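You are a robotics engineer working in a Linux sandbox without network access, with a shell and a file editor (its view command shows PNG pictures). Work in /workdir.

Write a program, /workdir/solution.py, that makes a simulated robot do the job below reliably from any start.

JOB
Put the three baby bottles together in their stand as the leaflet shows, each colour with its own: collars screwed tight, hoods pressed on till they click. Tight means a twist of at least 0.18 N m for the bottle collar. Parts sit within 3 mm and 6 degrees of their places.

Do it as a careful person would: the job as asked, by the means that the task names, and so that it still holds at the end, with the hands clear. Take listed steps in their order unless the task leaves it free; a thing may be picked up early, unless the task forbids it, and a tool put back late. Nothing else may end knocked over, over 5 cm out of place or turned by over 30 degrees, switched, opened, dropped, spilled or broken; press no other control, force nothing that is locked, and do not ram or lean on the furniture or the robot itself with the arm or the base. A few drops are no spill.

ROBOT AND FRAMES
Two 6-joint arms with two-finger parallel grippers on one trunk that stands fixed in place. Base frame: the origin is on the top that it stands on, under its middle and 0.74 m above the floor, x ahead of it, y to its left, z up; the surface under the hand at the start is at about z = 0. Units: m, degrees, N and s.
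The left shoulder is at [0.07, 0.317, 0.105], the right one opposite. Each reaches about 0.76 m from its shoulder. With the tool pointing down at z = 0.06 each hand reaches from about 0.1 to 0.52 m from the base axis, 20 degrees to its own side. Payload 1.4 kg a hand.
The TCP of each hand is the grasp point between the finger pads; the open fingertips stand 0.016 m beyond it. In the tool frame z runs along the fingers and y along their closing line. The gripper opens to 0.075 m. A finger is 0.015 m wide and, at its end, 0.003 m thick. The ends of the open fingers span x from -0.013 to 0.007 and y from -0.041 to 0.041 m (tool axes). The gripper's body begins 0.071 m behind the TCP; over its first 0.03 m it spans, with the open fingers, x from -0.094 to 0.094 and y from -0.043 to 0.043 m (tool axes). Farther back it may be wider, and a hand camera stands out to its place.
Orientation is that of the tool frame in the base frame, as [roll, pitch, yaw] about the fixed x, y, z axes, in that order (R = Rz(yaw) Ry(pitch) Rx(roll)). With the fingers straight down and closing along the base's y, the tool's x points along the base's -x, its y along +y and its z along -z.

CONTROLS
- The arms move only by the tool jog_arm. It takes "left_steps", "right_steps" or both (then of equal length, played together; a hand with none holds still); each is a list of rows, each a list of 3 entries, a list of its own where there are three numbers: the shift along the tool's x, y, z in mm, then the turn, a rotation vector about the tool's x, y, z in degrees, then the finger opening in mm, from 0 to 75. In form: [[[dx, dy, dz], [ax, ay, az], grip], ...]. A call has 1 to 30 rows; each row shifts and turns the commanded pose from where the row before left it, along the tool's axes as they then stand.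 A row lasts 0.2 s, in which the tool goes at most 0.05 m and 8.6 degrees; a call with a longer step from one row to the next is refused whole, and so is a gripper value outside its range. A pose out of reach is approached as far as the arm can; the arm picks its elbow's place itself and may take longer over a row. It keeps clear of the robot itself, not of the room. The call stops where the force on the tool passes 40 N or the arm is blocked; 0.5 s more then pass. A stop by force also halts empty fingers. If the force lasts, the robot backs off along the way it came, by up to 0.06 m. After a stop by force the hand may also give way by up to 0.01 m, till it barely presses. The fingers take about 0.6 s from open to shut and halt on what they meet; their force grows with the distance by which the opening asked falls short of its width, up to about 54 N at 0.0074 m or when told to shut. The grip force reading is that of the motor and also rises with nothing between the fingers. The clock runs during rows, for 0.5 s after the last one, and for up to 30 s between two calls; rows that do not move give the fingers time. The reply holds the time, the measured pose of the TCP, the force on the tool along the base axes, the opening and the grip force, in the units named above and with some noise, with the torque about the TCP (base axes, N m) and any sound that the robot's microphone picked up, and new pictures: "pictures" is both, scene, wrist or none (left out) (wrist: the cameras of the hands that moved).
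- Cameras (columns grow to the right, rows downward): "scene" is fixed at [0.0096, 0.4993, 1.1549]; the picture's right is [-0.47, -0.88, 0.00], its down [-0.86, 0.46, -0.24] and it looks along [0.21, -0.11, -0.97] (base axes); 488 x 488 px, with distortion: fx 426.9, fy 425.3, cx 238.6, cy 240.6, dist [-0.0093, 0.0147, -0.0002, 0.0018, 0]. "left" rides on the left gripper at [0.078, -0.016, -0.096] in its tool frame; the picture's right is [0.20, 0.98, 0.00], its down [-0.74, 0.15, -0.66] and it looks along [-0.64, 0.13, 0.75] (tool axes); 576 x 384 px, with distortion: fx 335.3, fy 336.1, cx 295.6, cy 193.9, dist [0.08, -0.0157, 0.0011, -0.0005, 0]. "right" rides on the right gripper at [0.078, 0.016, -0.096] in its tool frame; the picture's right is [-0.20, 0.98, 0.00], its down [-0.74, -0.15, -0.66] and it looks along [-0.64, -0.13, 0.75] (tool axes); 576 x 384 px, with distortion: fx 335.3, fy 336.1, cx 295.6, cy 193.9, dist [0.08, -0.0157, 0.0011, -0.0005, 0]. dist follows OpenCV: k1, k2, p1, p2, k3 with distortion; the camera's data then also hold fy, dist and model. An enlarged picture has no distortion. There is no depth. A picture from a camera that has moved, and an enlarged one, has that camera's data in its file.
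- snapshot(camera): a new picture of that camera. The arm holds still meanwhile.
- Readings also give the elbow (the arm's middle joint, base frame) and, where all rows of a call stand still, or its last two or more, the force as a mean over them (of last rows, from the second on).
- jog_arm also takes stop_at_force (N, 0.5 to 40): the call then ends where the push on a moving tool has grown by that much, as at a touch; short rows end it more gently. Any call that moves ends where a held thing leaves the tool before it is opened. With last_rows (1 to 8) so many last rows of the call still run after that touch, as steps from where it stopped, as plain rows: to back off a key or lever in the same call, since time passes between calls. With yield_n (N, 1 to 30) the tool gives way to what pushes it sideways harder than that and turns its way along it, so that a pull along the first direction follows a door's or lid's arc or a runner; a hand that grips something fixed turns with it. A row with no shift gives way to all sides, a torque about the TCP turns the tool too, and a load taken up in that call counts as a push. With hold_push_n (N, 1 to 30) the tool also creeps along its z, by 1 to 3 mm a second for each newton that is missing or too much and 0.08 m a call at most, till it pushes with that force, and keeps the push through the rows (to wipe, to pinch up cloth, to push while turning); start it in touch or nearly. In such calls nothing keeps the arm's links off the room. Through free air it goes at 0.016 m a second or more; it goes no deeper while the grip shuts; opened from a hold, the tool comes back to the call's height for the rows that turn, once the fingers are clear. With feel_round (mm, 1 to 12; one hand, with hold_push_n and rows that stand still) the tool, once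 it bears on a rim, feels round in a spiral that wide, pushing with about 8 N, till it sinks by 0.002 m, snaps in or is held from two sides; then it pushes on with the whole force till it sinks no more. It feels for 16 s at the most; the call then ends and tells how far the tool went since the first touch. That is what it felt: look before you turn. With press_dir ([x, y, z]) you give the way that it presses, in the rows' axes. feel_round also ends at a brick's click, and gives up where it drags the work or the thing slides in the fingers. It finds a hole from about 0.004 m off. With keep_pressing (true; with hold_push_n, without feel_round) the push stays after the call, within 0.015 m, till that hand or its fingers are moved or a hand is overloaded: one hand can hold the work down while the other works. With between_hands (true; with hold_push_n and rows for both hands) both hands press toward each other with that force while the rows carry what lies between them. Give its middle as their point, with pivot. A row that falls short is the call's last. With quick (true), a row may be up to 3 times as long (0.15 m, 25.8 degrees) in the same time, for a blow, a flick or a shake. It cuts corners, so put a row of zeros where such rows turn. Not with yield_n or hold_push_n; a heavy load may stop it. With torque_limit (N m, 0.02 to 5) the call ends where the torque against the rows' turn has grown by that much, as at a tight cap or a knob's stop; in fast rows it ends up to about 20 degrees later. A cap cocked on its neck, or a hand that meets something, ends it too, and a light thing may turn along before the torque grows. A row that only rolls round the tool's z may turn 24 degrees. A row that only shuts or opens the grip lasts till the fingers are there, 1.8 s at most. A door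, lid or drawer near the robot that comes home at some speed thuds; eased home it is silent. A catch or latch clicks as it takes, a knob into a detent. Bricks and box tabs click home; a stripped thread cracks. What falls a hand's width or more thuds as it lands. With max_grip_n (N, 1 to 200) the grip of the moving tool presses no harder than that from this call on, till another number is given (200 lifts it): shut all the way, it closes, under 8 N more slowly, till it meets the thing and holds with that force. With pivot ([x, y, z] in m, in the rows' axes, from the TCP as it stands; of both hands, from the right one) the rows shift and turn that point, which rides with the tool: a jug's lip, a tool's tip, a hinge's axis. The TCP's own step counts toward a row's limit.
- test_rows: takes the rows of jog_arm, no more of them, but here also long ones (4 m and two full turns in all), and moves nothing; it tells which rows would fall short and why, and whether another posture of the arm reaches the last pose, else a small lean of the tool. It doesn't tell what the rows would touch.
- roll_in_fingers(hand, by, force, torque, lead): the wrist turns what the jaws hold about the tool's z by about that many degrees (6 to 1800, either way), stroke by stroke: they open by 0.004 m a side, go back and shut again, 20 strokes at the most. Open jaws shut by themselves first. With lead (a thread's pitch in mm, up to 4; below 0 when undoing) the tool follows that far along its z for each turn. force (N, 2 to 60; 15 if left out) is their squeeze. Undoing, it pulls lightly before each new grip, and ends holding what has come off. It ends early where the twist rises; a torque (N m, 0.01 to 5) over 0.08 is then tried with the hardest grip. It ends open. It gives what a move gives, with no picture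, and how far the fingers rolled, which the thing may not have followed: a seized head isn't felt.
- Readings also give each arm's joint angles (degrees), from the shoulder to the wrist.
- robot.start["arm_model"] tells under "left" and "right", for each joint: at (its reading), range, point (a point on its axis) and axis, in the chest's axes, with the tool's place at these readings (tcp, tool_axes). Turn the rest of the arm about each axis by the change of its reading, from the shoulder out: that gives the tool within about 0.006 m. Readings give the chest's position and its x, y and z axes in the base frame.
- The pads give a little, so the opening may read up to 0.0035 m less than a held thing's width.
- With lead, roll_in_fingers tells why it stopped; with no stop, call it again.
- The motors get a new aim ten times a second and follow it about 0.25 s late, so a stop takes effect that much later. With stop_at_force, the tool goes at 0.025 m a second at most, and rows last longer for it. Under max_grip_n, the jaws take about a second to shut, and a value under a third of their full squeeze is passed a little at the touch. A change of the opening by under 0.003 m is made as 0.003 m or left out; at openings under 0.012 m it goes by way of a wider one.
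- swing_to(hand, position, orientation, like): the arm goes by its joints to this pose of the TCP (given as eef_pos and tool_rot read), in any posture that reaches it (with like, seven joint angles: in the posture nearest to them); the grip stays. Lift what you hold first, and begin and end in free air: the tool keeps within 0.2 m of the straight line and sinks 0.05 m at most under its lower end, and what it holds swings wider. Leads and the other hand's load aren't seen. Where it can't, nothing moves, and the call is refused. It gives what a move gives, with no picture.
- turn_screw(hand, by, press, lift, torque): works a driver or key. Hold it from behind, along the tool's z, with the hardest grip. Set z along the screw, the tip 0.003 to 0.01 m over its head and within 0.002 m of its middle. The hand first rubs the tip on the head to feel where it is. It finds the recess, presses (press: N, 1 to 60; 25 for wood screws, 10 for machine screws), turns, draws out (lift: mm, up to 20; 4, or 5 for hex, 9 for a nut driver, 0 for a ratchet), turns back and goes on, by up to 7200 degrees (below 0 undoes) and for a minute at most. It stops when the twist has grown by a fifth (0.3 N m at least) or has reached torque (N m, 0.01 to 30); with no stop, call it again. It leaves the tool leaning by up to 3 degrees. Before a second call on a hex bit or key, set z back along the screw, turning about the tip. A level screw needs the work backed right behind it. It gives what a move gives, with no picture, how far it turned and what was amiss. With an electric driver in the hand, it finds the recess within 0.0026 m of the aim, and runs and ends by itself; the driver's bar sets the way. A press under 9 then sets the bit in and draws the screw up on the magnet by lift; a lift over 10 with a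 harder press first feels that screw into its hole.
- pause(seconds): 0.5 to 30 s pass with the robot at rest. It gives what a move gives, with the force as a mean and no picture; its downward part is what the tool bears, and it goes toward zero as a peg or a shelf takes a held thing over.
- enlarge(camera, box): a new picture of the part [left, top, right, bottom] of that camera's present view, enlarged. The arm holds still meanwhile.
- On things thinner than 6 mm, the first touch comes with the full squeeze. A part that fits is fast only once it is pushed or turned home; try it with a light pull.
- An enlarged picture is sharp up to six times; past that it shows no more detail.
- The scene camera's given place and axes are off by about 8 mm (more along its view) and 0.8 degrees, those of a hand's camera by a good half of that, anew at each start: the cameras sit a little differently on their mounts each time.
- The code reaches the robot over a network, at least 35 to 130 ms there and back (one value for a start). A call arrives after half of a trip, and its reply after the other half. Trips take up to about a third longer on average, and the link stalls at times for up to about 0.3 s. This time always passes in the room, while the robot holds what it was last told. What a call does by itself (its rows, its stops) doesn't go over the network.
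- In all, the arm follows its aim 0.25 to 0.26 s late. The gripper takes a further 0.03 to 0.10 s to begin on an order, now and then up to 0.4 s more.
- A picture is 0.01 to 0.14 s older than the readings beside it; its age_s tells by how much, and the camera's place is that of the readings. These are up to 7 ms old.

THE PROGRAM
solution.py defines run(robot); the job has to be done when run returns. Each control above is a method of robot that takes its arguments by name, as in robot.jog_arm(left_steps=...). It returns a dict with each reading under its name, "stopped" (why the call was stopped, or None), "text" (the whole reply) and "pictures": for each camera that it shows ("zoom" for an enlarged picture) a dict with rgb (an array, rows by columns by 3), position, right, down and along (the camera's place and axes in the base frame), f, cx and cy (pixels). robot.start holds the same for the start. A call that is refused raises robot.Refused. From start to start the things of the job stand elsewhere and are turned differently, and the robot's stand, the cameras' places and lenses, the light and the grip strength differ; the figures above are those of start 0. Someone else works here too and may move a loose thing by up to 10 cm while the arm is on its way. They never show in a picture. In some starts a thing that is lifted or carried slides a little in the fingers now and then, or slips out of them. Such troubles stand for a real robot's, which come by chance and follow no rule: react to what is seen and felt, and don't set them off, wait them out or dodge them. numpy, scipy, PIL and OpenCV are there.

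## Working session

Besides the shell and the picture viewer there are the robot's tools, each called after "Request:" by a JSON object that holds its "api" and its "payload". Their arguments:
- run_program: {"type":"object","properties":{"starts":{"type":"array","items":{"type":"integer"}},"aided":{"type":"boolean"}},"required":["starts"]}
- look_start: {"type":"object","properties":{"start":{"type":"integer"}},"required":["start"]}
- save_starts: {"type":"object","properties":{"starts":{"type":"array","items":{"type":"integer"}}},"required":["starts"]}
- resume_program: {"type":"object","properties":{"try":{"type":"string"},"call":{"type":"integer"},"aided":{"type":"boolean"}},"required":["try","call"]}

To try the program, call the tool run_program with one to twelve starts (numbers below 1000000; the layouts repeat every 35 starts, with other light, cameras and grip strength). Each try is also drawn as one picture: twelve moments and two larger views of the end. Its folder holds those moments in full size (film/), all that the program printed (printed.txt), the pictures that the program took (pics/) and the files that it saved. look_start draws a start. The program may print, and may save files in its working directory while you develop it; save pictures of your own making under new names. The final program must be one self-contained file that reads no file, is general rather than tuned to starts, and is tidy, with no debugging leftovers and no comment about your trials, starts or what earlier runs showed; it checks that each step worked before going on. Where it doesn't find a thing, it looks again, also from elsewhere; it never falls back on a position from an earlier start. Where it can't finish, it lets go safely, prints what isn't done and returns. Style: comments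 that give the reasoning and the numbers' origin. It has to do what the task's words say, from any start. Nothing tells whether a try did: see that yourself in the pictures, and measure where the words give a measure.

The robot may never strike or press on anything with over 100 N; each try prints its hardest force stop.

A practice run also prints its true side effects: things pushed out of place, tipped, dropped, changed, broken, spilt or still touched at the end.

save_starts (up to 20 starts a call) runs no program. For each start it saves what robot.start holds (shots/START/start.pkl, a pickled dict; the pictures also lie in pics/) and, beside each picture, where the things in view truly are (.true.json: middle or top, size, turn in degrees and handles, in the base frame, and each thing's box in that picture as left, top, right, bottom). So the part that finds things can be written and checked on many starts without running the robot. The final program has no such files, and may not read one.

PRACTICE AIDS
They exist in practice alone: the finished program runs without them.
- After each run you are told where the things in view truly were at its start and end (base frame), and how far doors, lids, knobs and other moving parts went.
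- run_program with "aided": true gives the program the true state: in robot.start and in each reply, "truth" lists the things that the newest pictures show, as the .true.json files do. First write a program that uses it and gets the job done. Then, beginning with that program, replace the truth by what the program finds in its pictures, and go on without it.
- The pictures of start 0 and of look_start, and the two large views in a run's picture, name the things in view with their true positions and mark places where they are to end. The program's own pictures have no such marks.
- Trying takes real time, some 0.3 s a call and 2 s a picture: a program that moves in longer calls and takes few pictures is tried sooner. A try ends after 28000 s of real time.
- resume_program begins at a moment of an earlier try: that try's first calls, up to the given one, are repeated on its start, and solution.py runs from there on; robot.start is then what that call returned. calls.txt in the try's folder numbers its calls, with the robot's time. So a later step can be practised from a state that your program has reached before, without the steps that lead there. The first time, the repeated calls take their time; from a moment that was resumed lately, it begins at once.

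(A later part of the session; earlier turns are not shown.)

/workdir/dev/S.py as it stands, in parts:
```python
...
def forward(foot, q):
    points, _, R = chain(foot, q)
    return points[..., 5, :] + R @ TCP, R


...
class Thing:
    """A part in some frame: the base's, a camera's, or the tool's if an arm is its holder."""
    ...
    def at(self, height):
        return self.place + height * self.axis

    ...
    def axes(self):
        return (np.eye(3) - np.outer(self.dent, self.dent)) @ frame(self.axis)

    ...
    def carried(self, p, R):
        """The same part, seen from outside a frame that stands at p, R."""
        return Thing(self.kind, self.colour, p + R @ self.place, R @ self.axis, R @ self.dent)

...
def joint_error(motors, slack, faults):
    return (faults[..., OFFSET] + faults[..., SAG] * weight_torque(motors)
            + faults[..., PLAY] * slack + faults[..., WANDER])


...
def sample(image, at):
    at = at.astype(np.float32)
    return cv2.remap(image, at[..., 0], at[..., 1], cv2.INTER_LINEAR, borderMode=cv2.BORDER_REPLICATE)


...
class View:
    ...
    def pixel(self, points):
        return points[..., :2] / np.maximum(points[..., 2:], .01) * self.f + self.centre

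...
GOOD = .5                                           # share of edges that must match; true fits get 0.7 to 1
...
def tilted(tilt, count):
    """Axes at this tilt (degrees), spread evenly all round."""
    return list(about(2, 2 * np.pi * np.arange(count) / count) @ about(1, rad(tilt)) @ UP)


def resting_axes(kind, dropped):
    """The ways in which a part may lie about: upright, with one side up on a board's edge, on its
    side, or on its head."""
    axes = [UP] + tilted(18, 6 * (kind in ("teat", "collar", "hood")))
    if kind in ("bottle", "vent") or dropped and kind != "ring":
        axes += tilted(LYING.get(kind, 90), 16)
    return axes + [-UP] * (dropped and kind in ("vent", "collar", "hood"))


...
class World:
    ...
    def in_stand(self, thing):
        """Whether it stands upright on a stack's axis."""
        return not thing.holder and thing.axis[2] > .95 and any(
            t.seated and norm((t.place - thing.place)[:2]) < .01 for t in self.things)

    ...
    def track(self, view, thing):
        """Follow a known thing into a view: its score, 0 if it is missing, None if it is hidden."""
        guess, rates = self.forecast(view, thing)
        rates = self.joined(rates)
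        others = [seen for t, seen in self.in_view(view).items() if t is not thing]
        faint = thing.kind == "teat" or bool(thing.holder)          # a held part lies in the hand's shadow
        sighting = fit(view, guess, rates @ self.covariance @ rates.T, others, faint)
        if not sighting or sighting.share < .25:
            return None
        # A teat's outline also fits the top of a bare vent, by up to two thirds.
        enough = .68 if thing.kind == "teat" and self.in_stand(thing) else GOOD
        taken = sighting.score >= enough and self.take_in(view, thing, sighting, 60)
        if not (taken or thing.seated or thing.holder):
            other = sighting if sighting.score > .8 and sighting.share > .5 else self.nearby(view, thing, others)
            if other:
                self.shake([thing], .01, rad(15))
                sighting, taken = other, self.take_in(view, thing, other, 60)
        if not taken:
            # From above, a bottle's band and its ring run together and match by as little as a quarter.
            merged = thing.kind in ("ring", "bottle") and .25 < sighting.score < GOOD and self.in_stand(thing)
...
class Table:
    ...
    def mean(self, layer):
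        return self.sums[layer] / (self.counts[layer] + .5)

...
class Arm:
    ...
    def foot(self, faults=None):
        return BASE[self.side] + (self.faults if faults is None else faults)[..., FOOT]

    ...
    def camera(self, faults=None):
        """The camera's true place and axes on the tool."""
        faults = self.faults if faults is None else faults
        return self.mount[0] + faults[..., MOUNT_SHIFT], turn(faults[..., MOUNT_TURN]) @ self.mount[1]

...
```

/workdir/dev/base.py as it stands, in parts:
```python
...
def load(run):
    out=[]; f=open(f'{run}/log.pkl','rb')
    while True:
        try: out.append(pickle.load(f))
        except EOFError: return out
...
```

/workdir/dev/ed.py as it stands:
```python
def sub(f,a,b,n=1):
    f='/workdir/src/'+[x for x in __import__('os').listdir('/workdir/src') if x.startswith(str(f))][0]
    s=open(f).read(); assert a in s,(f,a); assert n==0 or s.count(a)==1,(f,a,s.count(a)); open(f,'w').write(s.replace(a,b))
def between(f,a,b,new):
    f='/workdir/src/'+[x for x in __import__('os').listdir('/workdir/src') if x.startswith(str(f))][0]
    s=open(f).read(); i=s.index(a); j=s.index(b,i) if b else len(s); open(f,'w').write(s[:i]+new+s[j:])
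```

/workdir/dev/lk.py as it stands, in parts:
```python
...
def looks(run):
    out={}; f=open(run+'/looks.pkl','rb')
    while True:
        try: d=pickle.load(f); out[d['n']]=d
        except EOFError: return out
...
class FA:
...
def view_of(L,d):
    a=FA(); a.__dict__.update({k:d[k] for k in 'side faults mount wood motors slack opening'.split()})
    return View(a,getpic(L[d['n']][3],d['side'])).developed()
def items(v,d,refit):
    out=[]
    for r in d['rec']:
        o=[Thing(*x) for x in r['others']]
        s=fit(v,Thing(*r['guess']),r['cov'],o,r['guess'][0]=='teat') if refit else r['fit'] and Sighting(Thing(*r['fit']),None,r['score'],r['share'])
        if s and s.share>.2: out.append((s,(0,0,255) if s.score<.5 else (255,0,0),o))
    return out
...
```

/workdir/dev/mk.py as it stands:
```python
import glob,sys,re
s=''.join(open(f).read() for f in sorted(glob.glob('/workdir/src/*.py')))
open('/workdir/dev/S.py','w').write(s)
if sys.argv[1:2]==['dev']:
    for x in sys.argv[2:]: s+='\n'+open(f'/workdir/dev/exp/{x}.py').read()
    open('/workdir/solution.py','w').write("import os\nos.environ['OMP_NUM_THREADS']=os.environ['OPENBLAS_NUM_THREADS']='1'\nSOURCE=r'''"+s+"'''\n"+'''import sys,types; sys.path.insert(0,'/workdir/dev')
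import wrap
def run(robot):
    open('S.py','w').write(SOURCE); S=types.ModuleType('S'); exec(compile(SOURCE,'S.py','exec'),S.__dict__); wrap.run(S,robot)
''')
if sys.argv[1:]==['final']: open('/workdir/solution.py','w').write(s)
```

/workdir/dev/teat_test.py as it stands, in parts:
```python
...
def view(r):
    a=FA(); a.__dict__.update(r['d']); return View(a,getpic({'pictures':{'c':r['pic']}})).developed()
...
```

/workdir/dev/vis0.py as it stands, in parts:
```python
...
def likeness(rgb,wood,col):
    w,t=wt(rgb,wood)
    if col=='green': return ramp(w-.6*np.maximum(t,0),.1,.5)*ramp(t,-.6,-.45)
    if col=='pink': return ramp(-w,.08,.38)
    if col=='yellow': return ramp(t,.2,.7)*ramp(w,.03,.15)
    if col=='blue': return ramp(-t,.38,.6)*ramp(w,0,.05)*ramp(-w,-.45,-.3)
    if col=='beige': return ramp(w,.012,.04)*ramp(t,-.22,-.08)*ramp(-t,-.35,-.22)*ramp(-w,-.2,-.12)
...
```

```bash
cd /workdir; python3 dev/mk.py; cat > dev/t_bare.py <<'EOF'
import sys,glob; sys.path.insert(0,'/workdir/dev')
from lk import *
rows=[]
for r in sys.argv[1:]:
  for run in sorted(glob.glob(f'/workdir/runs/{r}_*')):
    try: K=looks(run); L=load(run)
    except Exception as e: print(run,e); continue
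    for n,d in K.items():
        rec=[x for x in d['rec'] if x['guess'][0]=='teat' and not x['held'] and x['fit'] and x['share']>.25]
        if not rec: continue
        a=FA(); a.__dict__.update({k:d[k] for k in 'side faults mount wood motors slack opening'.split()})
        p,R=forward(a.foot(),a.motors+joint_error(a.motors,a.slack,a.faults)); pl,ax=a.camera(); p,R=p+R@pl,R@ax
        rec=[x for x in rec if Thing(*x['guess']).carried(p,R).place[2]>.1]
        if not rec: continue
        try: v=view_of(L,d)
        except Exception: continue
        for x in rec:
            t=Thing(*x['fit'])
            pts=t.place+.008*np.array(tilted(90,8))@t.axes().T
            b=sample(v.likeness['blue'],v.pixel(pts)[None]).mean()
            rows.append((run[-13:],n,round(x['score'],2),round(x['share'],2),round(float(b),2),x['seated'],d['where'][:2]))
pickle.dump(rows,open('v/bare.pkl','wb'))
B=np.array([r[4] for r in rows]); print(len(B),np.histogram(B,[0,.02,.05,.1,.2,.3,.4,.5,.6,.7,.8,1.01])[0])
for r in rows:
    if r[4]>.05 or r[2]<.68: print(r)
EOF
time python3 dev/t_bare.py 067 066 061 062 060 051 | head -150
```

```text
/workdir/runs/051_start2034 [Errno 2] No such file or directory: '/workdir/runs/051_start2034/log.pkl'
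/workdir/runs/051_start60 [Errno 2] No such file or directory: '/workdir/runs/051_start60/log.pkl'
/workdir/runs/051_start61 [Errno 2] No such file or directory: '/workdir/runs/051_start61/log.pkl'
/workdir/runs/051_start62 [Errno 2] No such file or directory: '/workdir/runs/051_start62/log.pkl'
/workdir/runs/051_start63 [Errno 2] No such file or directory: '/workdir/runs/051_start63/log.pkl'
/workdir/runs/051_start64 [Errno 2] No such file or directory: '/workdir/runs/051_start64/log.pkl'
/workdir/runs/051_start65 [Errno 2] No such file or directory: '/workdir/runs/051_start65/log.pkl'
/workdir/runs/051_start66 [Errno 2] No such file or directory: '/workdir/runs/051_start66/log.pkl'
1570 [1433    2    0    0    2    2    0    0    0    1  130]
('067_start3005', 331, np.float64(0.52), np.float64(0.71), 1.0, False, ['inspect', 'suppose'])
('067_start3005', 349, np.float64(0.34), np.float64(0.62), 1.0, False, ['inspect', 'suppose'])
('067_start3005', 368, np.float64(0.48), np.float64(1.0), 1.0, False, ['inspect', 'suppose'])
('067_start3005', 392, np.float64(0.63), np.float64(0.84), 1.0, False, ['inspect', 'suppose'])
('067_start3005', 415, np.float64(0.57), np.float64(0.96), 1.0, False, ['inspect', 'suppose'])
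('067_start3005', 425, np.float64(0.43), np.float64(1.0), 0.99, False, ['inspect', 'suppose'])
('067_start3005', 486, np.float64(0.57), np.float64(0.51), 1.0, False, ['inspect', 'suppose'])
('067_start3005', 488, np.float64(0.54), np.float64(0.99), 1.0, False, ['inspect', 'suppose'])
('067_start3005', 511, np.float64(0.48), np.float64(1.0), 1.0, False, ['inspect', 'suppose'])
('067_start3005', 521, np.float64(0.58), np.float64(0.96), 1.0, False, ['inspect', 'suppose'])
('067_start3005', 533, np.float64(0.63), np.float64(1.0), 1.0, False, ['inspect', 'suppose'])
('067_start3005', 543, np.float64(0.62), np.float64(1.0), 1.0, False, ['inspect', 'suppose'])
('067_start3005', 566, np.float64(0.44), np.float64(1.0), 1.0, False, ['inspect', 'suppose'])
('067_start3005', 587, np.float64(0.43), np.float64(1.0), 1.0, False, ['inspect', 'suppose'])
('067_start3005', 610, np.float64(0.53), np.float64(1.0), 1.0, False, ['inspect', 'suppose'])
('067_start3005', 655, np.float64(0.47), np.float64(0.9), 1.0, False, ['inspect', 'suppose'])
('067_start3011', 385, np.float64(0.38), np.float64(0.46), 1.0, False, ['inspect', 'suppose'])
('067_start3011', 387, np.float64(0.6), np.float64(1.0), 1.0, False, ['inspect', 'suppose'])
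('067_start3011', 406, np.float64(0.44), np.float64(0.54), 1.0, False, ['inspect', 'suppose'])
('067_start3011', 408, np.float64(0.51), np.float64(0.95), 1.0, False, ['inspect', 'suppose'])
('067_start3011', 428, np.float64(0.51), np.float64(0.99), 1.0, False, ['inspect', 'suppose'])
('067_start3015', 350, np.float64(0.66), np.float64(1.0), 1.0, False, ['inspect', 'suppose'])
('067_start3019', 333, np.float64(0.45), np.float64(1.0), 1.0, False, ['watch', 'line_up'])
('067_start3019', 336, np.float64(0.46), np.float64(0.87), 1.0, False, ['watch', 'line_up'])
('067_start3019', 345, np.float64(0.61), np.float64(1.0), 1.0, False, ['inspect', 'suppose'])
('067_start3019', 368, np.float64(0.57), np.float64(1.0), 1.0, False, ['inspect', 'suppose'])
('067_start3019', 387, np.float64(0.46), np.float64(0.94), 1.0, False, ['inspect', 'suppose'])
('067_start3019', 407, np.float64(0.54), np.float64(1.0), 1.0, False, ['inspect', 'suppose'])
('067_start3023', 570, np.float64(0.67), np.float64(0.45), 0.0, False, ['sitting', 'g'])
('067_start3023', 590, np.float64(0.6), np.float64(0.98), 1.0, False, ['inspect', 'suppose'])
('067_start3023', 627, np.float64(0.42), np.float64(0.9), 1.0, False, ['inspect', 'suppose'])
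('067_start3023', 690, np.float64(0.66), np.float64(0.63), 0.0, True, ['inspect', 'suppose'])
('067_start3023', 690, np.float64(0.62), np.float64(1.0), 1.0, False, ['inspect', 'suppose'])
('067_start3023', 726, np.float64(0.5), np.float64(0.9), 1.0, False, ['inspect', 'suppose'])
('067_start3026', 334, np.float64(0.47), np.float64(0.82), 1.0, False, ['inspect', 'suppose'])
('067_start3026', 359, np.float64(0.7), np.float64(0.85), 1.0, False, ['inspect', 'suppose'])
('067_start3026', 360, np.float64(0.69), np.float64(0.82), 1.0, False, ['sitting', 'g'])
('067_start3026', 362, np.float64(0.51), np.float64(1.0), 1.0, False, ['inspect', 'suppose'])
('067_start3026', 378, np.float64(0.45), np.float64(0.72), 1.0, True, ['watch', 'line_up'])
('067_start3026', 381, np.float64(0.52), np.float64(0.53), 1.0, True, ['watch', 'line_up'])
('067_start3026', 383, np.float64(0.49), np.float64(0.51), 1.0, True, ['watch', 'line_up'])
('067_start3026', 387, np.float64(0.38), np.float64(0.79), 1.0, True, ['sitting', 'g'])
('067_start3026', 396, np.float64(0.69), np.float64(0.44), 0.76, True, ['inspect', 'review'])
('067_start3026', 398, np.float64(0.52), np.float64(0.96), 1.0, True, ['inspect', 'review'])
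('067_start3026', 400, np.float64(0.58), np.float64(1.0), 1.0, True, ['inspect', 'review'])
('067_start3032', 340, np.float64(0.46), np.float64(0.8), 1.0, False, ['inspect', 'suppose'])
('067_start3032', 361, np.float64(0.5), np.float64(0.94), 1.0, False, ['inspect', 'suppose'])
('067_start3032', 397, np.float64(0.57), np.float64(0.9), 1.0, False, ['inspect', 'suppose'])
('066_start3003', 351, np.float64(0.49), np.float64(0.97), 1.0, False, ['inspect', 'suppose'])
('066_start3003', 369, np.float64(0.61), np.float64(1.0), 1.0, False, ['inspect', 'suppose'])
('066_start3003', 389, np.float64(0.55), np.float64(0.95), 1.0, False, ['inspect', 'suppose'])
('066_start3005', 359, np.float64(0.57), np.float64(1.0), 1.0, False, ['inspect', 'suppose'])
('066_start3005', 378, np.float64(0.57), np.float64(0.99), 1.0, False, ['inspect', 'suppose'])
('066_start3005', 401, np.float64(0.62), np.float64(1.0), 1.0, False, ['inspect', 'suppose'])
('066_start3005', 420, np.float64(0.63), np.float64(0.88), 1.0, False, ['inspect', 'suppose'])
('066_start3005', 430, np.float64(0.48), np.float64(0.96), 1.0, False, ['inspect', 'suppose'])
('066_start3005', 458, np.float64(0.56), np.float64(0.81), 1.0, False, ['inspect', 'suppose'])
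('066_start3005', 468, np.float64(0.46), np.float64(0.61), 1.0, False, ['inspect', 'suppose'])
('066_start3005', 485, np.float64(0.52), np.float64(0.77), 1.0, False, ['inspect', 'suppose'])
('066_start3005', 511, np.float64(0.52), np.float64(0.78), 1.0, False, ['inspect', 'suppose'])
('066_start3005', 539, np.float64(0.46), np.float64(0.67), 1.0, False, ['inspect', 'suppose'])
('066_start3005', 560, np.float64(0.63), np.float64(1.0), 1.0, False, ['inspect', 'suppose'])
('066_start3005', 585, np.float64(0.42), np.float64(0.59), 1.0, False, ['inspect', 'suppose'])
('066_start3005', 587, np.float64(0.49), np.float64(0.94), 1.0, False, ['inspect', 'suppose'])
('066_start3010', 395, np.float64(0.52), np.float64(0.98), 1.0, False, ['inspect', 'suppose'])
('066_start3010', 423, np.float64(0.54), np.float64(0.98), 1.0, False, ['inspect', 'suppose'])
('066_start3023', 474, np.float64(0.37), np.float64(0.81), 1.0, False, ['inspect', 'suppose'])
('066_start3023', 515, np.float64(0.5), np.float64(1.0), 1.0, False, ['inspect', 'suppose'])
('066_start3023', 538, np.float64(0.32), np.float64(0.89), 1.0, False, ['inspect', 'suppose'])
('066_start3023', 550, np.float64(0.32), np.float64(0.81), 1.0, False, ['inspect', 'suppose'])
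('066_start3023', 562, np.float64(0.68), np.float64(0.79), 1.0, False, ['inspect', 'suppose'])
('066_start3032', 331, np.float64(0.5), np.float64(0.45), 1.0, False, ['inspect', 'suppose'])
('066_start3032', 333, np.float64(0.46), np.float64(0.84), 1.0, False, ['inspect', 'suppose'])
('066_start3032', 359, np.float64(0.59), np.float64(1.0), 1.0, False, ['inspect', 'suppose'])
('066_start3032', 383, np.float64(0.44), np.float64(0.7), 1.0, False, ['inspect', 'suppose'])
('066_start3032', 401, np.float64(0.5), np.float64(0.68), 1.0, False, ['inspect', 'suppose'])
('066_start3032', 413, np.float64(0.43), np.float64(0.72), 1.0, False, ['inspect', 'suppose'])
('066_start3040', 350, np.float64(0.56), np.float64(0.93), 1.0, False, ['inspect', 'suppose'])
('066_start3040', 360, np.float64(0.37), np.float64(0.79), 1.0, False, ['inspect', 'suppose'])
('066_start3040', 395, np.float64(0.44), np.float64(0.97), 1.0, False, ['inspect', 'suppose'])
('066_start3040', 417, np.float64(0.55), np.float64(1.0), 1.0, False, ['inspect', 'suppose'])
('066_start3040', 438, np.float64(0.62), np.float64(1.0), 1.0, False, ['inspect', 'suppose'])
('066_start3040', 453, np.float64(0.48), np.float64(0.96), 1.0, False, ['inspect', 'suppose'])
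('066_start3040', 479, np.float64(0.5), np.float64(0.89), 1.0, False, ['inspect', 'suppose'])
('066_start3040', 511, np.float64(0.52), np.float64(1.0), 1.0, False, ['inspect', 'suppose'])
('066_start3040', 551, np.float64(0.54), np.float64(0.98), 1.0, False, ['inspect', 'suppose'])
('066_start3040', 581, np.float64(0.67), np.float64(1.0), 0.0, True, ['inspect', 'find'])
('s/061_start60', 367, np.float64(0.34), np.float64(0.62), 1.0, False, ['inspect', 'suppose'])
('s/061_start60', 400, np.float64(0.91), np.float64(0.58), 0.98, True, ['watch', 'set_down'])
('s/061_start60', 406, np.float64(0.93), np.float64(0.36), 1.0, True, ['set_down', 'g'])
('s/061_start60', 425, np.float64(0.6), np.float64(0.87), 1.0, False, ['inspect', 'suppose'])
('s/061_start61', 328, np.float64(0.65), np.float64(0.68), 0.0, True, ['inspect', 'find'])
('s/061_start61', 328, np.float64(0.67), np.float64(0.62), 0.0, True, ['inspect', 'find'])
('s/061_start62', 414, np.float64(0.5), np.float64(0.92), 1.0, False, ['inspect', 'suppose'])
('s/061_start64', 366, np.float64(0.5), np.float64(0.6), 1.0, False, ['inspect', 'suppose'])
('s/061_start64', 385, np.float64(0.34), np.float64(0.87), 1.0, False, ['inspect', 'suppose'])
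('s/061_start64', 399, np.float64(0.62), np.float64(1.0), 1.0, False, ['inspect', 'suppose'])
('s/061_start64', 413, np.float64(0.53), np.float64(0.94), 1.0, False, ['inspect', 'suppose'])
('s/061_start64', 598, np.float64(0.31), np.float64(0.79), 0.0, True, ['watch', 'add_part'])
('s/061_start64', 599, np.float64(0.33), np.float64(0.79), 0.0, True, ['watch', 'add_part'])
('s/061_start64', 601, np.float64(0.33), np.float64(0.91), 0.0, True, ['watch', 'line_up'])
('s/061_start64', 602, np.float64(0.35), np.float64(0.91), 0.0, True, ['watch', 'line_up'])
('s/061_start64', 610, np.float64(0.5), np.float64(0.43), 0.0, True, ['watch', 'set_down'])
('s/061_start64', 611, np.float64(0.48), np.float64(0.43), 0.0, True, ['watch', 'set_down'])
('s/061_start64', 627, np.float64(0.35), np.float64(1.0), 0.0, True, ['inspect', 'review'])
('s/061_start64', 631, np.float64(0.28), np.float64(1.0), 0.0, True, ['inspect', 'review'])
('s/061_start64', 632, np.float64(0.3), np.float64(1.0), 0.0, False, ['sitting', 'g'])
('s/062_start60', 345, np.float64(0.61), np.float64(0.29), 0.88, False, ['sitting', 'sit_'])
('s/062_start60', 349, np.float64(0.63), np.float64(1.0), 0.94, False, ['inspect', 'sitting'])
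('s/062_start60', 352, np.float64(0.4), np.float64(0.95), 1.0, False, ['inspect', 'sitting'])
('s/062_start60', 381, np.float64(0.39), np.float64(1.0), 1.0, False, ['inspect', 'suppose'])
('s/062_start60', 405, np.float64(0.39), np.float64(0.84), 1.0, False, ['inspect', 'suppose'])
('s/062_start60', 417, np.float64(0.41), np.float64(0.58), 0.96, False, ['inspect', 'suppose'])
('s/062_start60', 419, np.float64(0.42), np.float64(1.0), 1.0, False, ['inspect', 'suppose'])
('s/062_start60', 457, np.float64(0.8), np.float64(0.36), 0.22, True, ['watch', 'set_down'])
('s/062_start60', 462, np.float64(0.9), np.float64(0.43), 0.25, True, ['set_down', 'g'])
('s/062_start60', 485, np.float64(0.62), np.float64(0.52), 0.0, True, ['sitting', 'sit_'])
('s/062_start60', 554, np.float64(0.45), np.float64(0.42), 1.0, True, ['sitting', 'sit_'])
('s/062_start60', 556, np.float64(0.54), np.float64(0.55), 1.0, True, ['inspect', 'sitting'])
('s/062_start60', 558, np.float64(0.31), np.float64(0.43), 1.0, True, ['inspect', 'sitting'])
('s/062_start60', 560, np.float64(0.44), np.float64(0.84), 1.0, True, ['sitting', 'sit_'])
('s/062_start60', 562, np.float64(0.42), np.float64(0.99), 1.0, True, ['inspect', 'sitting'])
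('s/062_start60', 564, np.float64(0.58), np.float64(1.0), 1.0, True, ['check', 'pick'])
('s/062_start60', 567, np.float64(0.55), np.float64(0.27), 0.37, True, ['check', 'pick'])
('s/062_start60', 571, np.float64(0.46), np.float64(0.56), 0.36, True, ['try_lift', 'hc_'])
('s/062_start60', 583, np.float64(0.52), np.float64(0.83), 1.0, True, ['inspect', 'review'])
('s/062_start60', 585, np.float64(0.66), np.float64(0.4), 0.0, True, ['inspect', 'review'])
('s/062_start60', 585, np.float64(0.51), np.float64(0.96), 1.0, True, ['inspect', 'review'])
('s/062_start60', 587, np.float64(0.6), np.float64(0.97), 1.0, True, ['inspect', 'review'])
('s/062_start60', 588, np.float64(0.6), np.float64(0.98), 1.0, False, ['sitting', 'sit_'])
('s/062_start60', 654, np.float64(0.38), np.float64(0.59), 1.0, False, ['inspect', 'suppose'])
('s/062_start60', 656, np.float64(0.51), np.float64(0.87), 1.0, False, ['inspect', 'suppose'])
('s/062_start60', 721, np.float64(0.42), np.float64(0.63), 1.0, False, ['inspect', 'suppose'])
('s/062_start60', 786, np.float64(0.39), np.float64(0.65), 1.0, False, ['inspect', 'suppose'])
('s/062_start60', 850, np.float64(0.52), np.float64(1.0), 1.0, False, ['inspect', 'suppose'])
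('s/062_start60', 915, np.float64(0.39), np.float64(0.81), 1.0, False, ['inspect', 'suppose'])
('s/062_start60', 979, np.float64(0.59), np.float64(0.77), 1.0, False, ['inspect', 'suppose'])
('s/062_start60', 1044, np.float64(0.56), np.float64(0.74), 1.0, False, ['inspect', 'suppose'])
('s/062_start60', 1108, np.float64(0.63), np.float64(1.0), 1.0, False, ['inspect', 'suppose'])
('s/062_start60', 1174, np.float64(0.41), np.float64(0.71), 1.0, False, ['inspect', 'suppose'])
('s/062_start60', 1239, np.float64(0.48), np.float64(0.99), 1.0, False, ['inspect', 'suppose'])Exception ignored on flushing sys.stdout:
BrokenPipeError: [Errno 32] Broken pipe

real	0m53.287s
user	0m43.236s
sys	0m2.337s
```

```bash
cd /workdir; python3 - <<'EOF'
import pickle
R=pickle.load(open('v/bare.pkl','rb'))
for r in R:
    if r[4]>.05 and r[2]>=.68: print(r)
EOF
python3 dev/lk.py 061_start60 400 406 -z 1 -p
```

```text
('067_start3026', 359, np.float64(0.7), np.float64(0.85), 1.0, False, ['inspect', 'suppose'])
('067_start3026', 360, np.float64(0.69), np.float64(0.82), 1.0, False, ['sitting', 'g'])
('067_start3026', 396, np.float64(0.69), np.float64(0.44), 0.76, True, ['inspect', 'review'])
('066_start3023', 562, np.float64(0.68), np.float64(0.79), 1.0, False, ['inspect', 'suppose'])
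('s/061_start60', 400, np.float64(0.91), np.float64(0.58), 0.98, True, ['watch', 'set_down'])
('s/061_start60', 406, np.float64(0.93), np.float64(0.36), 1.0, True, ['set_down', 'g'])
('s/062_start60', 457, np.float64(0.8), np.float64(0.36), 0.22, True, ['watch', 'set_down'])
('s/062_start60', 462, np.float64(0.9), np.float64(0.43), 0.25, True, ['set_down', 'g'])
('s/062_start64', 341, np.float64(0.9), np.float64(0.74), 0.98, True, ['watch', 'set_down'])
('s/062_start64', 346, np.float64(0.94), np.float64(0.71), 1.0, True, ['set_down', 'g'])
```

View /workdir/v/a.png

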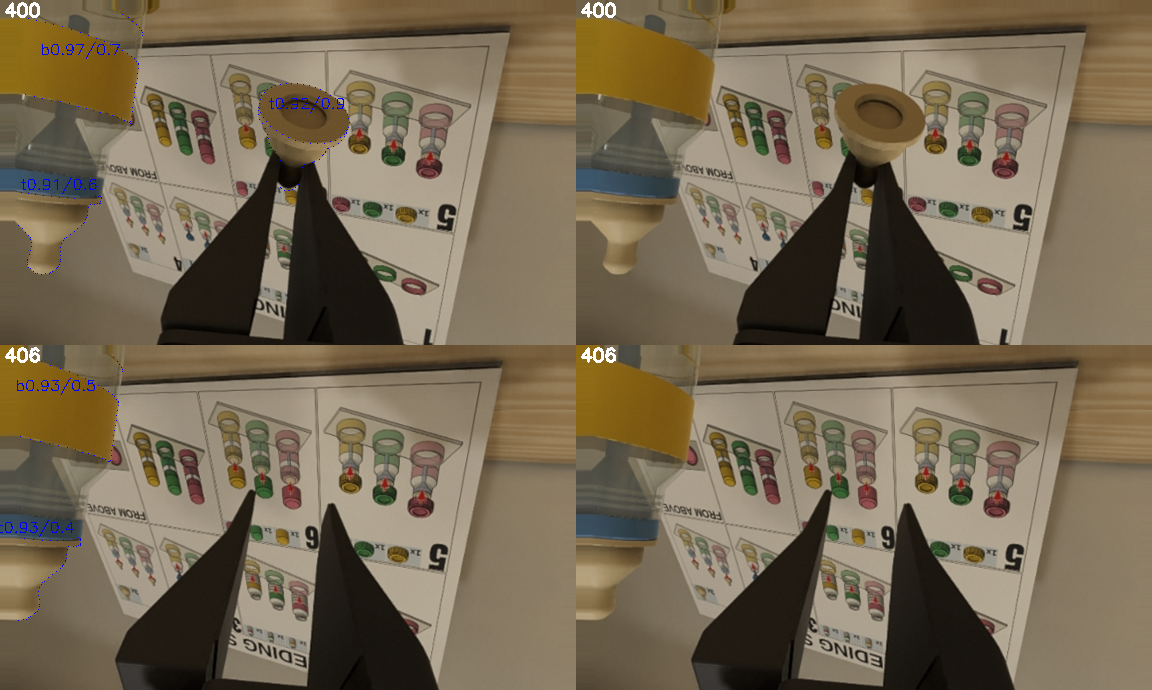

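```bash
cd /workdir; python3 - <<'EOF'
import sys; sys.path.insert(0,'dev')
from ed import *
sub('30','''        # A teat's outline also fits the top of a bare vent, by up to two thirds.
        enough = .68 if thing.kind == "teat" and self.in_stand(thing) else GOOD
''','''        # A teat's outline also fits the top of a bare vent, by about two thirds.
        mounted = thing.kind == "teat" and self.in_stand(thing)
        if mounted and vent_shows(view, sighting.thing):
            sighting = sighting._replace(score=0)
        enough = .68 if mounted else GOOD
''')
sub('20','''def resting_axes(kind, dropped):''','''def vent_shows(view, teat):
    """Whether, seen from above, the blue knob of a vent shows where this teat would hide it."""
    knob = teat.at(.003) + .006 * np.array(tilted(90, 8)) @ teat.axes().T
    return teat.place @ teat.axis < 0 and sample(view.likeness["blue"], view.pixel(knob)[None]).mean() > .5


def resting_axes(kind, dropped):''')
EOF
python3 dev/mk.py; sed -i 's/pts=t.place+.008\*/pts=t.at(.003)+.006*/; s/b=sample(v.likeness\[.blue.\],v.pixel(pts)\[None\]).mean()/b=sample(v.likeness["blue"],v.pixel(pts)[None]).mean()*(t.place@t.axis<0); assert (b>.5)==vent_shows(v,t)/; s/if r\[4\]>.05 or r\[2\]<.68: print(r)/if r[4]>.05 and r[2]>=.68 or .05<r[4]<.8 or r[4]<.5 and "suppose" in r[6] and not r[5]: print(r)/' dev/t_bare.py; python3 dev/t_bare.py 067 066 061 062 060 | head -60; grep -n "^def " src/20*.py
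```

```text
1570 [1441    0    0    0    0    2    0    0    0    1  126]
('067_start3026', 359, np.float64(0.7), np.float64(0.85), 1.0, False, ['inspect', 'suppose'])
('067_start3026', 360, np.float64(0.69), np.float64(0.82), 1.0, False, ['sitting', 'g'])
('067_start3026', 396, np.float64(0.69), np.float64(0.44), 0.75, True, ['inspect', 'review'])
('066_start3023', 562, np.float64(0.68), np.float64(0.79), 1.0, False, ['inspect', 'suppose'])
('s/062_start60', 567, np.float64(0.55), np.float64(0.27), 0.31, True, ['check', 'pick'])
('s/062_start60', 571, np.float64(0.46), np.float64(0.56), 0.34, True, ['try_lift', 'hc_'])
('s/060_start61', 403, np.float64(0.35), np.float64(1.0), 0.0, False, ['inspect', 'suppose'])
11:def tint(rgb):
16:def blur(image, width):
20:def sample(image, at):
25:def wood_tint(views):
33:def undistorted(picture):
124:def cast(thing, rays, outlines=OUTLINE):
141:def edges_of(view, thing, others):
198:def edge_evidence(view, edges, colour, span, faint):
225:def edge_rates(view, edges, thing):
232:def best_shift(view, edges, colour, reach, faint):
249:def fit(view, guess, covariance, others=(), faint=False):
287:def silhouette(view, thing, step=2):
296:def tilted(tilt, count):
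301:def vent_shows(view, teat):
307:def resting_axes(kind, dropped):
316:def any_axes(kind):
322:def apparent_size(view, thing):
327:def overlap(view, thing, patch, centre=None):
341:def evenness(view, thing):
348:def identify(view, patch, centre, colour, known, dropped):
382:def discover(view, known, wanted, dropped):
403:def mount_misfit(views):
```

```bash
cd /workdir; for s in 3005 3023 3008 3015; do echo == $s; grep -v "  look" runs/067_start$s/trace.txt | sed -n '/teat/,$p' | cut -c1-170 | grep -v "let_go\|back_out\| put \|sits True" | head -70; done
```

```text
== 3005
[291 502s] grip beige teat [0.42 0.37 0.02] axis [ 0.08 -0.05  1.  ] left lean 25 h 31 q [  9.  11. 111.  37.   2.  12.] 0.2s
[301 515s] DROP beige teat row 1 of 12
[303 518s] trouble: the left arm was dropped on purpose
[307 523s] grip beige teat [0.51 0.36 0.01] axis [ 0.01 -0.33  0.94] left lean 35 h 31 q [ 6. 37. 74. 64. 15. 85.] 0.2s
[317 544s] trouble: the left arm was stopped in row 4 (left hand): the held thing left the tool; the commanded pose is now the measured one
[321 549s] grip beige teat [0.43 0.26 0.01] axis [ 0.63  0.68 -0.37] left lean 95 h 31 q [  5.  45.  74.  74.  11. -41.] 0.6s
[327 563s] trouble: the fingers do not get down round the beige teat
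[333 578s] grip beige teat [0.08 0.45 0.01] axis [0.02 0.   1.  ] left lean 25 h 31 q [  71.  -23.  142.   68.  -25. -106.] 0.1s
[342 593s] DROP beige teat row 0 of 27
[344 596s] trouble: the left arm was dropped on purpose
[351 612s] grip beige teat [0.51 0.36 0.01] axis [-0.   -0.32  0.95] left lean 40 h 31 q [ 8. 27. 91. 44. 19. 68.] 0.1s
[362 629s] DROP beige teat row 2 of 15
[364 635s] trouble: the left arm was dropped on purpose
[371 652s] grip SNUG beige teat [0.43 0.26 0.01] axis [ 0.63  0.69 -0.37] left lean 110 h 31 q [  4.  27.  99.  49.   8. -48.] 0.7s
[381 672s] set_down beige teat
[394 706s] grip beige teat [0.33 0.2  0.02] axis [-0.82 -0.45 -0.35] left lean 90 h 31 q [-45.  -2. 140.  36. -20. 107.] 1.5s
[406 730s] set_down beige teat
[417 756s] nudge beige teat [0.52 0.33 0.01] axis [ 0.19 -0.9  -0.38] left from [0.55 0.31 0.03] to [0.5  0.34 0.03] z [ 0.6  -0.01 -0.8 ] 0.4s
[427 786s] grip beige teat [0.41 0.34 0.01] axis [0.01 0.   1.  ] left lean 25 h 31 q [  4.   5. 121.  30.  -1.  -3.] 0.2s
[439 809s] trouble: the blue vent is no longer where it was
[442 815s] trouble: the blue vent is no longer where it was
[443 818s] set_down beige teat
[451 833s] review blue vent  [0.48 0.23 0.01]
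[464 866s] review yellow bottle done [0.48 0.23 0.01]
[469 879s] sits False [ 2.46 -4.37  0.37] tilt 4.7
[469 879s] tap blue vent
[478 900s]   press F [-3.8  0.1  0.6]  
[484 909s] blue vent placed
[490 927s] grip beige teat [0.39 0.3  0.01] axis [ 0.01 -0.    1.  ] left lean 25 h 31 q [ -1.   1. 126.  29.   2.   5.] 0.2s
[509 962s] beige teat placed
[513 973s] nudge beige teat [0.5  0.33 0.01] axis [ 0.1  -0.93 -0.36] left from [0.54 0.34 0.02] to [0.48 0.34 0.02] z [ 0.29 -0.44 -0.85] 0.4s
[525 1006s] nudge beige teat [0.48 0.32 0.01] axis [ 0.46 -0.78 -0.42] left from [0.51 0.32 0.03] to [0.46 0.33 0.03] z [ 0.1   0.04 -0.99] 0.4s
[535 1035s] nudge beige teat [0.44 0.32 0.02] axis [ 0.73 -0.51 -0.45] left from [0.48 0.32 0.03] to [0.43 0.33 0.03] z [ 0.17 -0.57 -0.81] 0.4s
[547 1070s] grip SNUG beige teat [0.43 0.29 0.01] axis [ 0.9   0.13 -0.41] left lean 115 h 31 q [  3.  35.  85.  57.   9. -10.] 0.7s
[556 1088s] set_down beige teat
[568 1111s] grip beige teat [0.33 0.21 0.02] axis [ 0.39  0.85 -0.36] left lean 95 h 31 q [ -0.  16. 118.  53.  15. -65.] 1.6s
[578 1131s] set_down beige teat
[589 1158s] grip beige teat [0.27 0.04 0.01] axis [0.03 0.   1.  ] left lean 25 h 31 q [-55.   4. 122.  31.  -7. -18.] 0.3s
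[608 1187s] beige teat placed
[643 1276s] grip beige teat [0.08 0.46 0.01] axis [0.02 0.   1.  ] left lean 25 h 31 q [  73.  -21.  142.   68.  -25. -109.] 0.1s
[651 1287s] trouble: the left arm was stopped in row 5 (left hand): the held thing left the tool; the commanded pose is now the measured one
[659 1310s] grip beige teat [0.08 0.46 0.01] axis [-0.03  0.02  1.  ] left lean 15 h 31 q [ 87. -24. 143.  64. -13. -95.] 0.1s
[680 1339s] beige teat placed
[681 1344s] not done: the green bottle, from fitting the collar on
[681 1344s] not done: the pink bottle, from fitting the collar on
[681 1344s] not done: the yellow bottle, from fitting the collar on
== 3023
[509 903s] grip beige teat [0.34 0.52 0.02] axis [0.01 0.   1.  ] left lean 25 h 31 q [ 38.   9. 115.  31.   0.   1.] 0.2s
[530 928s] beige teat placed
[532 931s] grip beige teat [0.26 0.46 0.01] axis [-0.01 -0.25  0.97] left lean 25 h 31 q [ 36.  -7. 130.  51.  13.  98.] 0.2s
[541 943s] DROP beige teat row 3 of 12
[543 947s] trouble: the left arm was dropped on purpose
[547 955s] grip beige teat [0.01 0.53 0.01] axis [0.02 0.   1.  ] left lean 35 h 31 q [116.  -3. 129.  59.  34.  99.] 0.1s
[572 992s] beige teat placed
[574 998s] grip beige teat [0.28 0.5  0.02] axis [ 0.2  -0.9  -0.39] left lean 80 h 31 q [ 11.  11. 131.  39. -33.  88.] 1.2s
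[584 1016s] set_down beige teat
[584 1016s] DROP beige teat row 3 of 16
[586 1021s] trouble: the left arm was dropped on purpose
[594 1042s] grip beige teat [0.28 0.43 0.01] axis [ 0.37  0.86 -0.36] left lean 95 h 31 q [ 40.  27. 102.  66.   7. -26.] 0.8s
[603 1056s] set_down beige teat
[612 1071s] grip beige teat [0.35 0.39 0.01] axis [0.02 0.01 1.  ] left lean 25 h 31 q [ 19.  -2. 128.  30.   6.  12.] 0.2s
[621 1087s] DROP beige teat row 2 of 10
[623 1091s] trouble: the left arm was dropped on purpose
[687 1274s] trouble: no beige teat found
[696 1298s] grip beige teat [0.46 0.35 0.02] axis [-0.73 -0.02  0.68] left lean -25 h 31 q [  8.  17. 105.  36.   2.   5.] 3.6s
[705 1319s] set_down beige teat
[714 1337s] grip beige teat [0.33 0.36 0.01] axis [-0.07  0.03  1.  ] left lean 25 h 31 q [ 21.  -3. 128.  43.  27.  71.] 0.2s
[721 1351s] trouble: the grip on the beige teat failed at 8 mm
[731 1370s] grip beige teat [0.28 0.44 0.01] axis [ 0. -0.  1.] left lean 25 h 31 q [ 38.  -6. 131.  42.  21.  58.] 0.1s
[750 1397s] beige teat placed
[751 1402s] not done: the green bottle, from fitting the collar on
[751 1402s] not done: the pink bottle, from fitting the collar on
[751 1402s] not done: the yellow bottle, from fitting the collar on
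== 3008
[279 489s] grip beige teat [ 0.39 -0.02  0.02] axis [ 0.02 -0.    1.  ] right lean 25 h 31 q [41. 24. 96. 36.  0.  2.] 0.2s
[304 519s] beige teat placed
[307 527s] grip beige teat [0.17 0.08 0.01] axis [ 0.02 -0.    1.  ] right lean 25 h 31 q [ 73.  16. 108.  31.  -3.  -4.] 0.2s
[327 558s] beige teat placed
[329 562s] grip beige teat [ 0.5  -0.02  0.02] axis [0.02 0.   1.  ] right lean 25 h 31 q [33. 45. 62. 49. -0.  1.] 0.2s
[348 587s] beige teat placed
[349 590s] not done: the green bottle, from fitting the collar on
[349 590s] not done: the pink bottle, from fitting the collar on
[349 590s] not done: the yellow bottle, from fitting the collar on
== 3015
[301 547s] grip beige teat [0.43 0.02 0.02] axis [ 0. -0.  1.] right lean 25 h 31 q [41. 35. 79. 42. -1. -2.] 0.2s
[311 562s] DROP beige teat row 0 of 12
[313 566s] trouble: the right arm was dropped on purpose
[317 572s] grip beige teat [0.34 0.02 0.02] axis [-0.  0.  1.] right lean 25 h 31 q [ 49.  21. 100.  35.  -1.  -2.] 0.3s
[327 587s] DROP beige teat row 3 of 11
[329 590s] trouble: the right arm was dropped on purpose
[333 596s] grip beige teat [ 0.17 -0.02  0.01] axis [-0.  0.  1.] right lean 25 h 31 q [ 70.  -3. 129.  29.  -0.  -1.] 0.2s
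[344 611s] DROP beige teat row 2 of 17
[346 616s] trouble: the right arm was dropped on purpose
[356 636s] grip beige teat [ 0.23 -0.01  0.02] axis [ 0.91  0.01 -0.42] right lean 95 h 31 q [ 45.  39.  82.  73. -14.  43.] 1.5s
[365 649s] set_down beige teat
[375 666s] grip beige teat [ 0.37 -0.04  0.02] axis [ 0.   -0.41  0.91] right lean 20 h 31 q [ 33.  19. 103.  46.   0.  95.] 0.2s
[394 693s] beige teat placed
[396 697s] grip beige teat [ 0.47 -0.1   0.01] axis [ 0.02 -0.01  1.  ] right lean 25 h 31 q [27. 29. 90. 37.  0.  3.] 0.2s
[417 723s] beige teat placed
[419 727s] grip beige teat [0.43 0.02 0.02] axis [0.02 0.   1.  ] right lean 25 h 31 q [41. 36. 76. 44.  1.  4.] 0.2s
[445 759s] beige teat placed
[446 763s] not done: the green bottle, from fitting the collar on
[446 763s] not done: the pink bottle, from fitting the collar on
[446 763s] not done: the yellow bottle, from fitting the collar on
```

```bash
cd /workdir; awk -F'[][ ]' '$2>=427 && $2<=484' runs/067_start3005/trace.txt | cut -c1-230; cat dev/ends.py; python3 dev/ends.py 067
```

```text
[427 786s]   look l  inspect<find gr87/3 yr82/6 bv94/6 bv13/5! gb67/7 bt90/10 bt81/5 yb81/10!
[427 786s] grip beige teat [0.41 0.34 0.01] axis [0.01 0.   1.  ] left lean 25 h 31 q [  4.   5. 121.  30.  -1.  -3.] 0.2s
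[429 792s]   look l  check<pick yr86/6 bv34/3? e(-2.1,5.1,-3.1) t1/6 bt89/7 e(3.5,-0.5,-0.8) t1/0 bt76/9 yb95/10!
[432 798s]   look l  check<pick yr84/5 bt86/10 e(3.2,-0.7,-0.4) t1/0 bt82/4 yb99/4?
[437 805s]   look l  watch bt*86/6 e(3.3,0.2,-0.3) t2/0 yr83/6 bt74/10 yb96/8! +beige teat[0.5  0.33 0.02] -beige teat
[437 805s] put beige teat lean 26 open 0.0072 q [-10.  17.  77.  60.   6.  14.]
[439 809s]   look l  watch<line_up bt*91/6 e(4.3,-1.0,-1.2) t2/3 pc90/4 bv11/6! e(-2.1,5.1,-3.1) t1/6
[439 809s] trouble: the blue vent is no longer where it was
[440 812s] put beige teat lean 27 open 0.0072 q [-7. 21. 73. 67. 18. 41.]
[442 815s]   look l  watch<line_up bt*86/6 e(4.6,-1.0,-1.1) t1/3 pc74/10 yc96/10 bv92/5 bv19/6? e(-2.1,5.1,-3.1) t1/6
[442 815s] trouble: the blue vent is no longer where it was
[443 818s] set_down beige teat
[445 823s]   look l  watch<set_down bt*87/6 e(3.4,0.2,0.6) t0/1 gr90/4 yr87/6 bv41/3? e(-2.1,5.1,-3.1) t1/6 gb94/6 bt85/5 yb94/10!
[448 830s] let_go off [0.   0.   0.06] F [-3.3 -0.3  6.2] 
[451 833s]   look l  set_down gr92/4 yr86/6 gb93/6 bt89/6 e(1.8,-0.6,1.2) t1/0 bt78/10 yb95/9!
[451 833s] review blue vent  [0.48 0.23 0.01]
[459 848s]   look l  inspect<review gr84/6 ph94/5 pr80/6 yr84/6 pc72/7 yc89/8 bv91/6 bv95/6? e(-2.9,5.0,-3.2) t1/6 bv94/6 gb49/10? pb60/10 yb76/10! bt85/10 e(1.7,-0.6,1.1) t1/0 bt79/4
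[462 860s]   look l  inspect<review gr76/5 ph98/3 pr78/6 bv85/9 bv15/10! e(-2.6,5.1,-3.2) t1/6 bv93/7 gb46/5? pb53/10 bt93/4 bt85/10 e(2.0,-0.5,0.9) t1/0
[464 866s]   look l  inspect<review gr76/5 yr61/6 bv85/10 bv88/4 bv29/7! e(-2.5,4.7,-3.2) t1/6 bt90/7 yb50/9?
[464 866s] review yellow bottle done [0.48 0.23 0.01]
[465 866s]   look l  sitting<accept gr76/5 yr61/6 bv83/10 bv84/5 bv92/7 e(2.7,-1.6,-3.5) t5/6 bt92/8 yb54/9
[467 874s]   look l  inspect<sitting pr76/6 bv93/6 bv93/7 bv94/5 e(3.0,-1.7,-3.2) t4/6 gb69/8 pb59/9 bt80/10 yb63/7
[469 879s]   look l  inspect<sitting yr70/6 bv93/7 e(2.8,-1.9,-2.9) t5/6 bt75/10 bt88/10 yb59/10
[469 879s] sits False [ 2.46 -4.37  0.37] tilt 4.7
[469 879s] tap blue vent
[471 886s]   look l  push_down bv95/6 e(3.0,-1.3,-3.1) t5/6 bt95/6
[478 900s]   press F [-3.8  0.1  0.6]  
[482 904s]   look l  sitting<accept bv42/4 e(3.3,-1.3,-3.0) t0/0 yb53/3 e(3.8,-2.2,-1.3) t1/0 bt88/8
[484 909s]   look l  inspect<sitting gr90/3 yr80/6 bv97/6 bv94/6 e(3.1,-1.4,-2.9) t1/0 gb72/7 yb68/10 e(3.2,-1.7,-1.3) t1/0
[484 909s] sits True [-1.05  1.04 -1.52] tilt 0.6
[484 909s] blue vent placed
import sys,glob,os,json
import numpy as np, cv2
from PIL import Image
run=sys.argv[1]
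dirs=sorted(glob.glob(f'/workdir/runs/{run}_start*'))
tiles=[]
for d in dirs:
    fs=sorted(glob.glob(d+'/film/*.png'))
    a=np.array(Image.open(fs[-1]).convert('RGB'))
    a=cv2.resize(a,(488,488))[:400]
    a=a.copy(); cv2.putText(a,d.split('start')[-1],(5,20),0,.7,(255,255,255),2)
    tiles.append(a)
while len(tiles)%4: tiles.append(tiles[0]*0)
Image.fromarray(np.vstack([np.hstack(tiles[i:i+4]) for i in range(0,len(tiles),4)])).save('/workdir/v/ends.png')
```

View /workdir/v/ends.png

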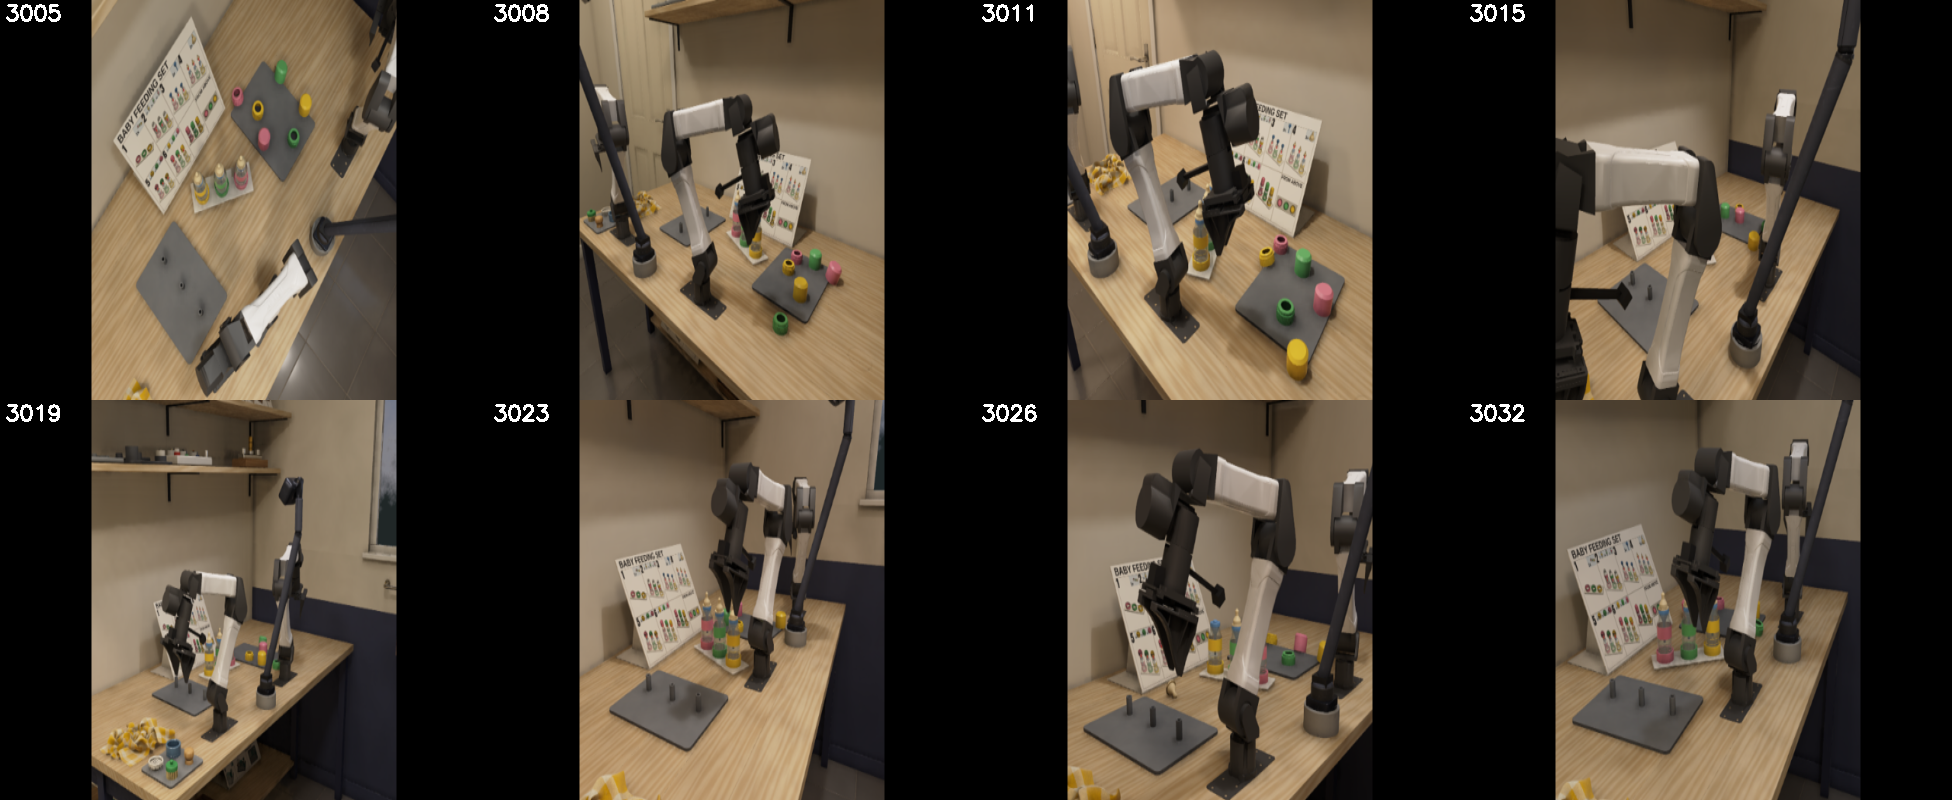

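```bash
cd /workdir; python3 dev/mk.py final; cp solution.py old/solution_ctx20a.py; cp -r src old/src_ctx20a; python3 dev/mk.py dev dropteat
```

```text
(no output)
```

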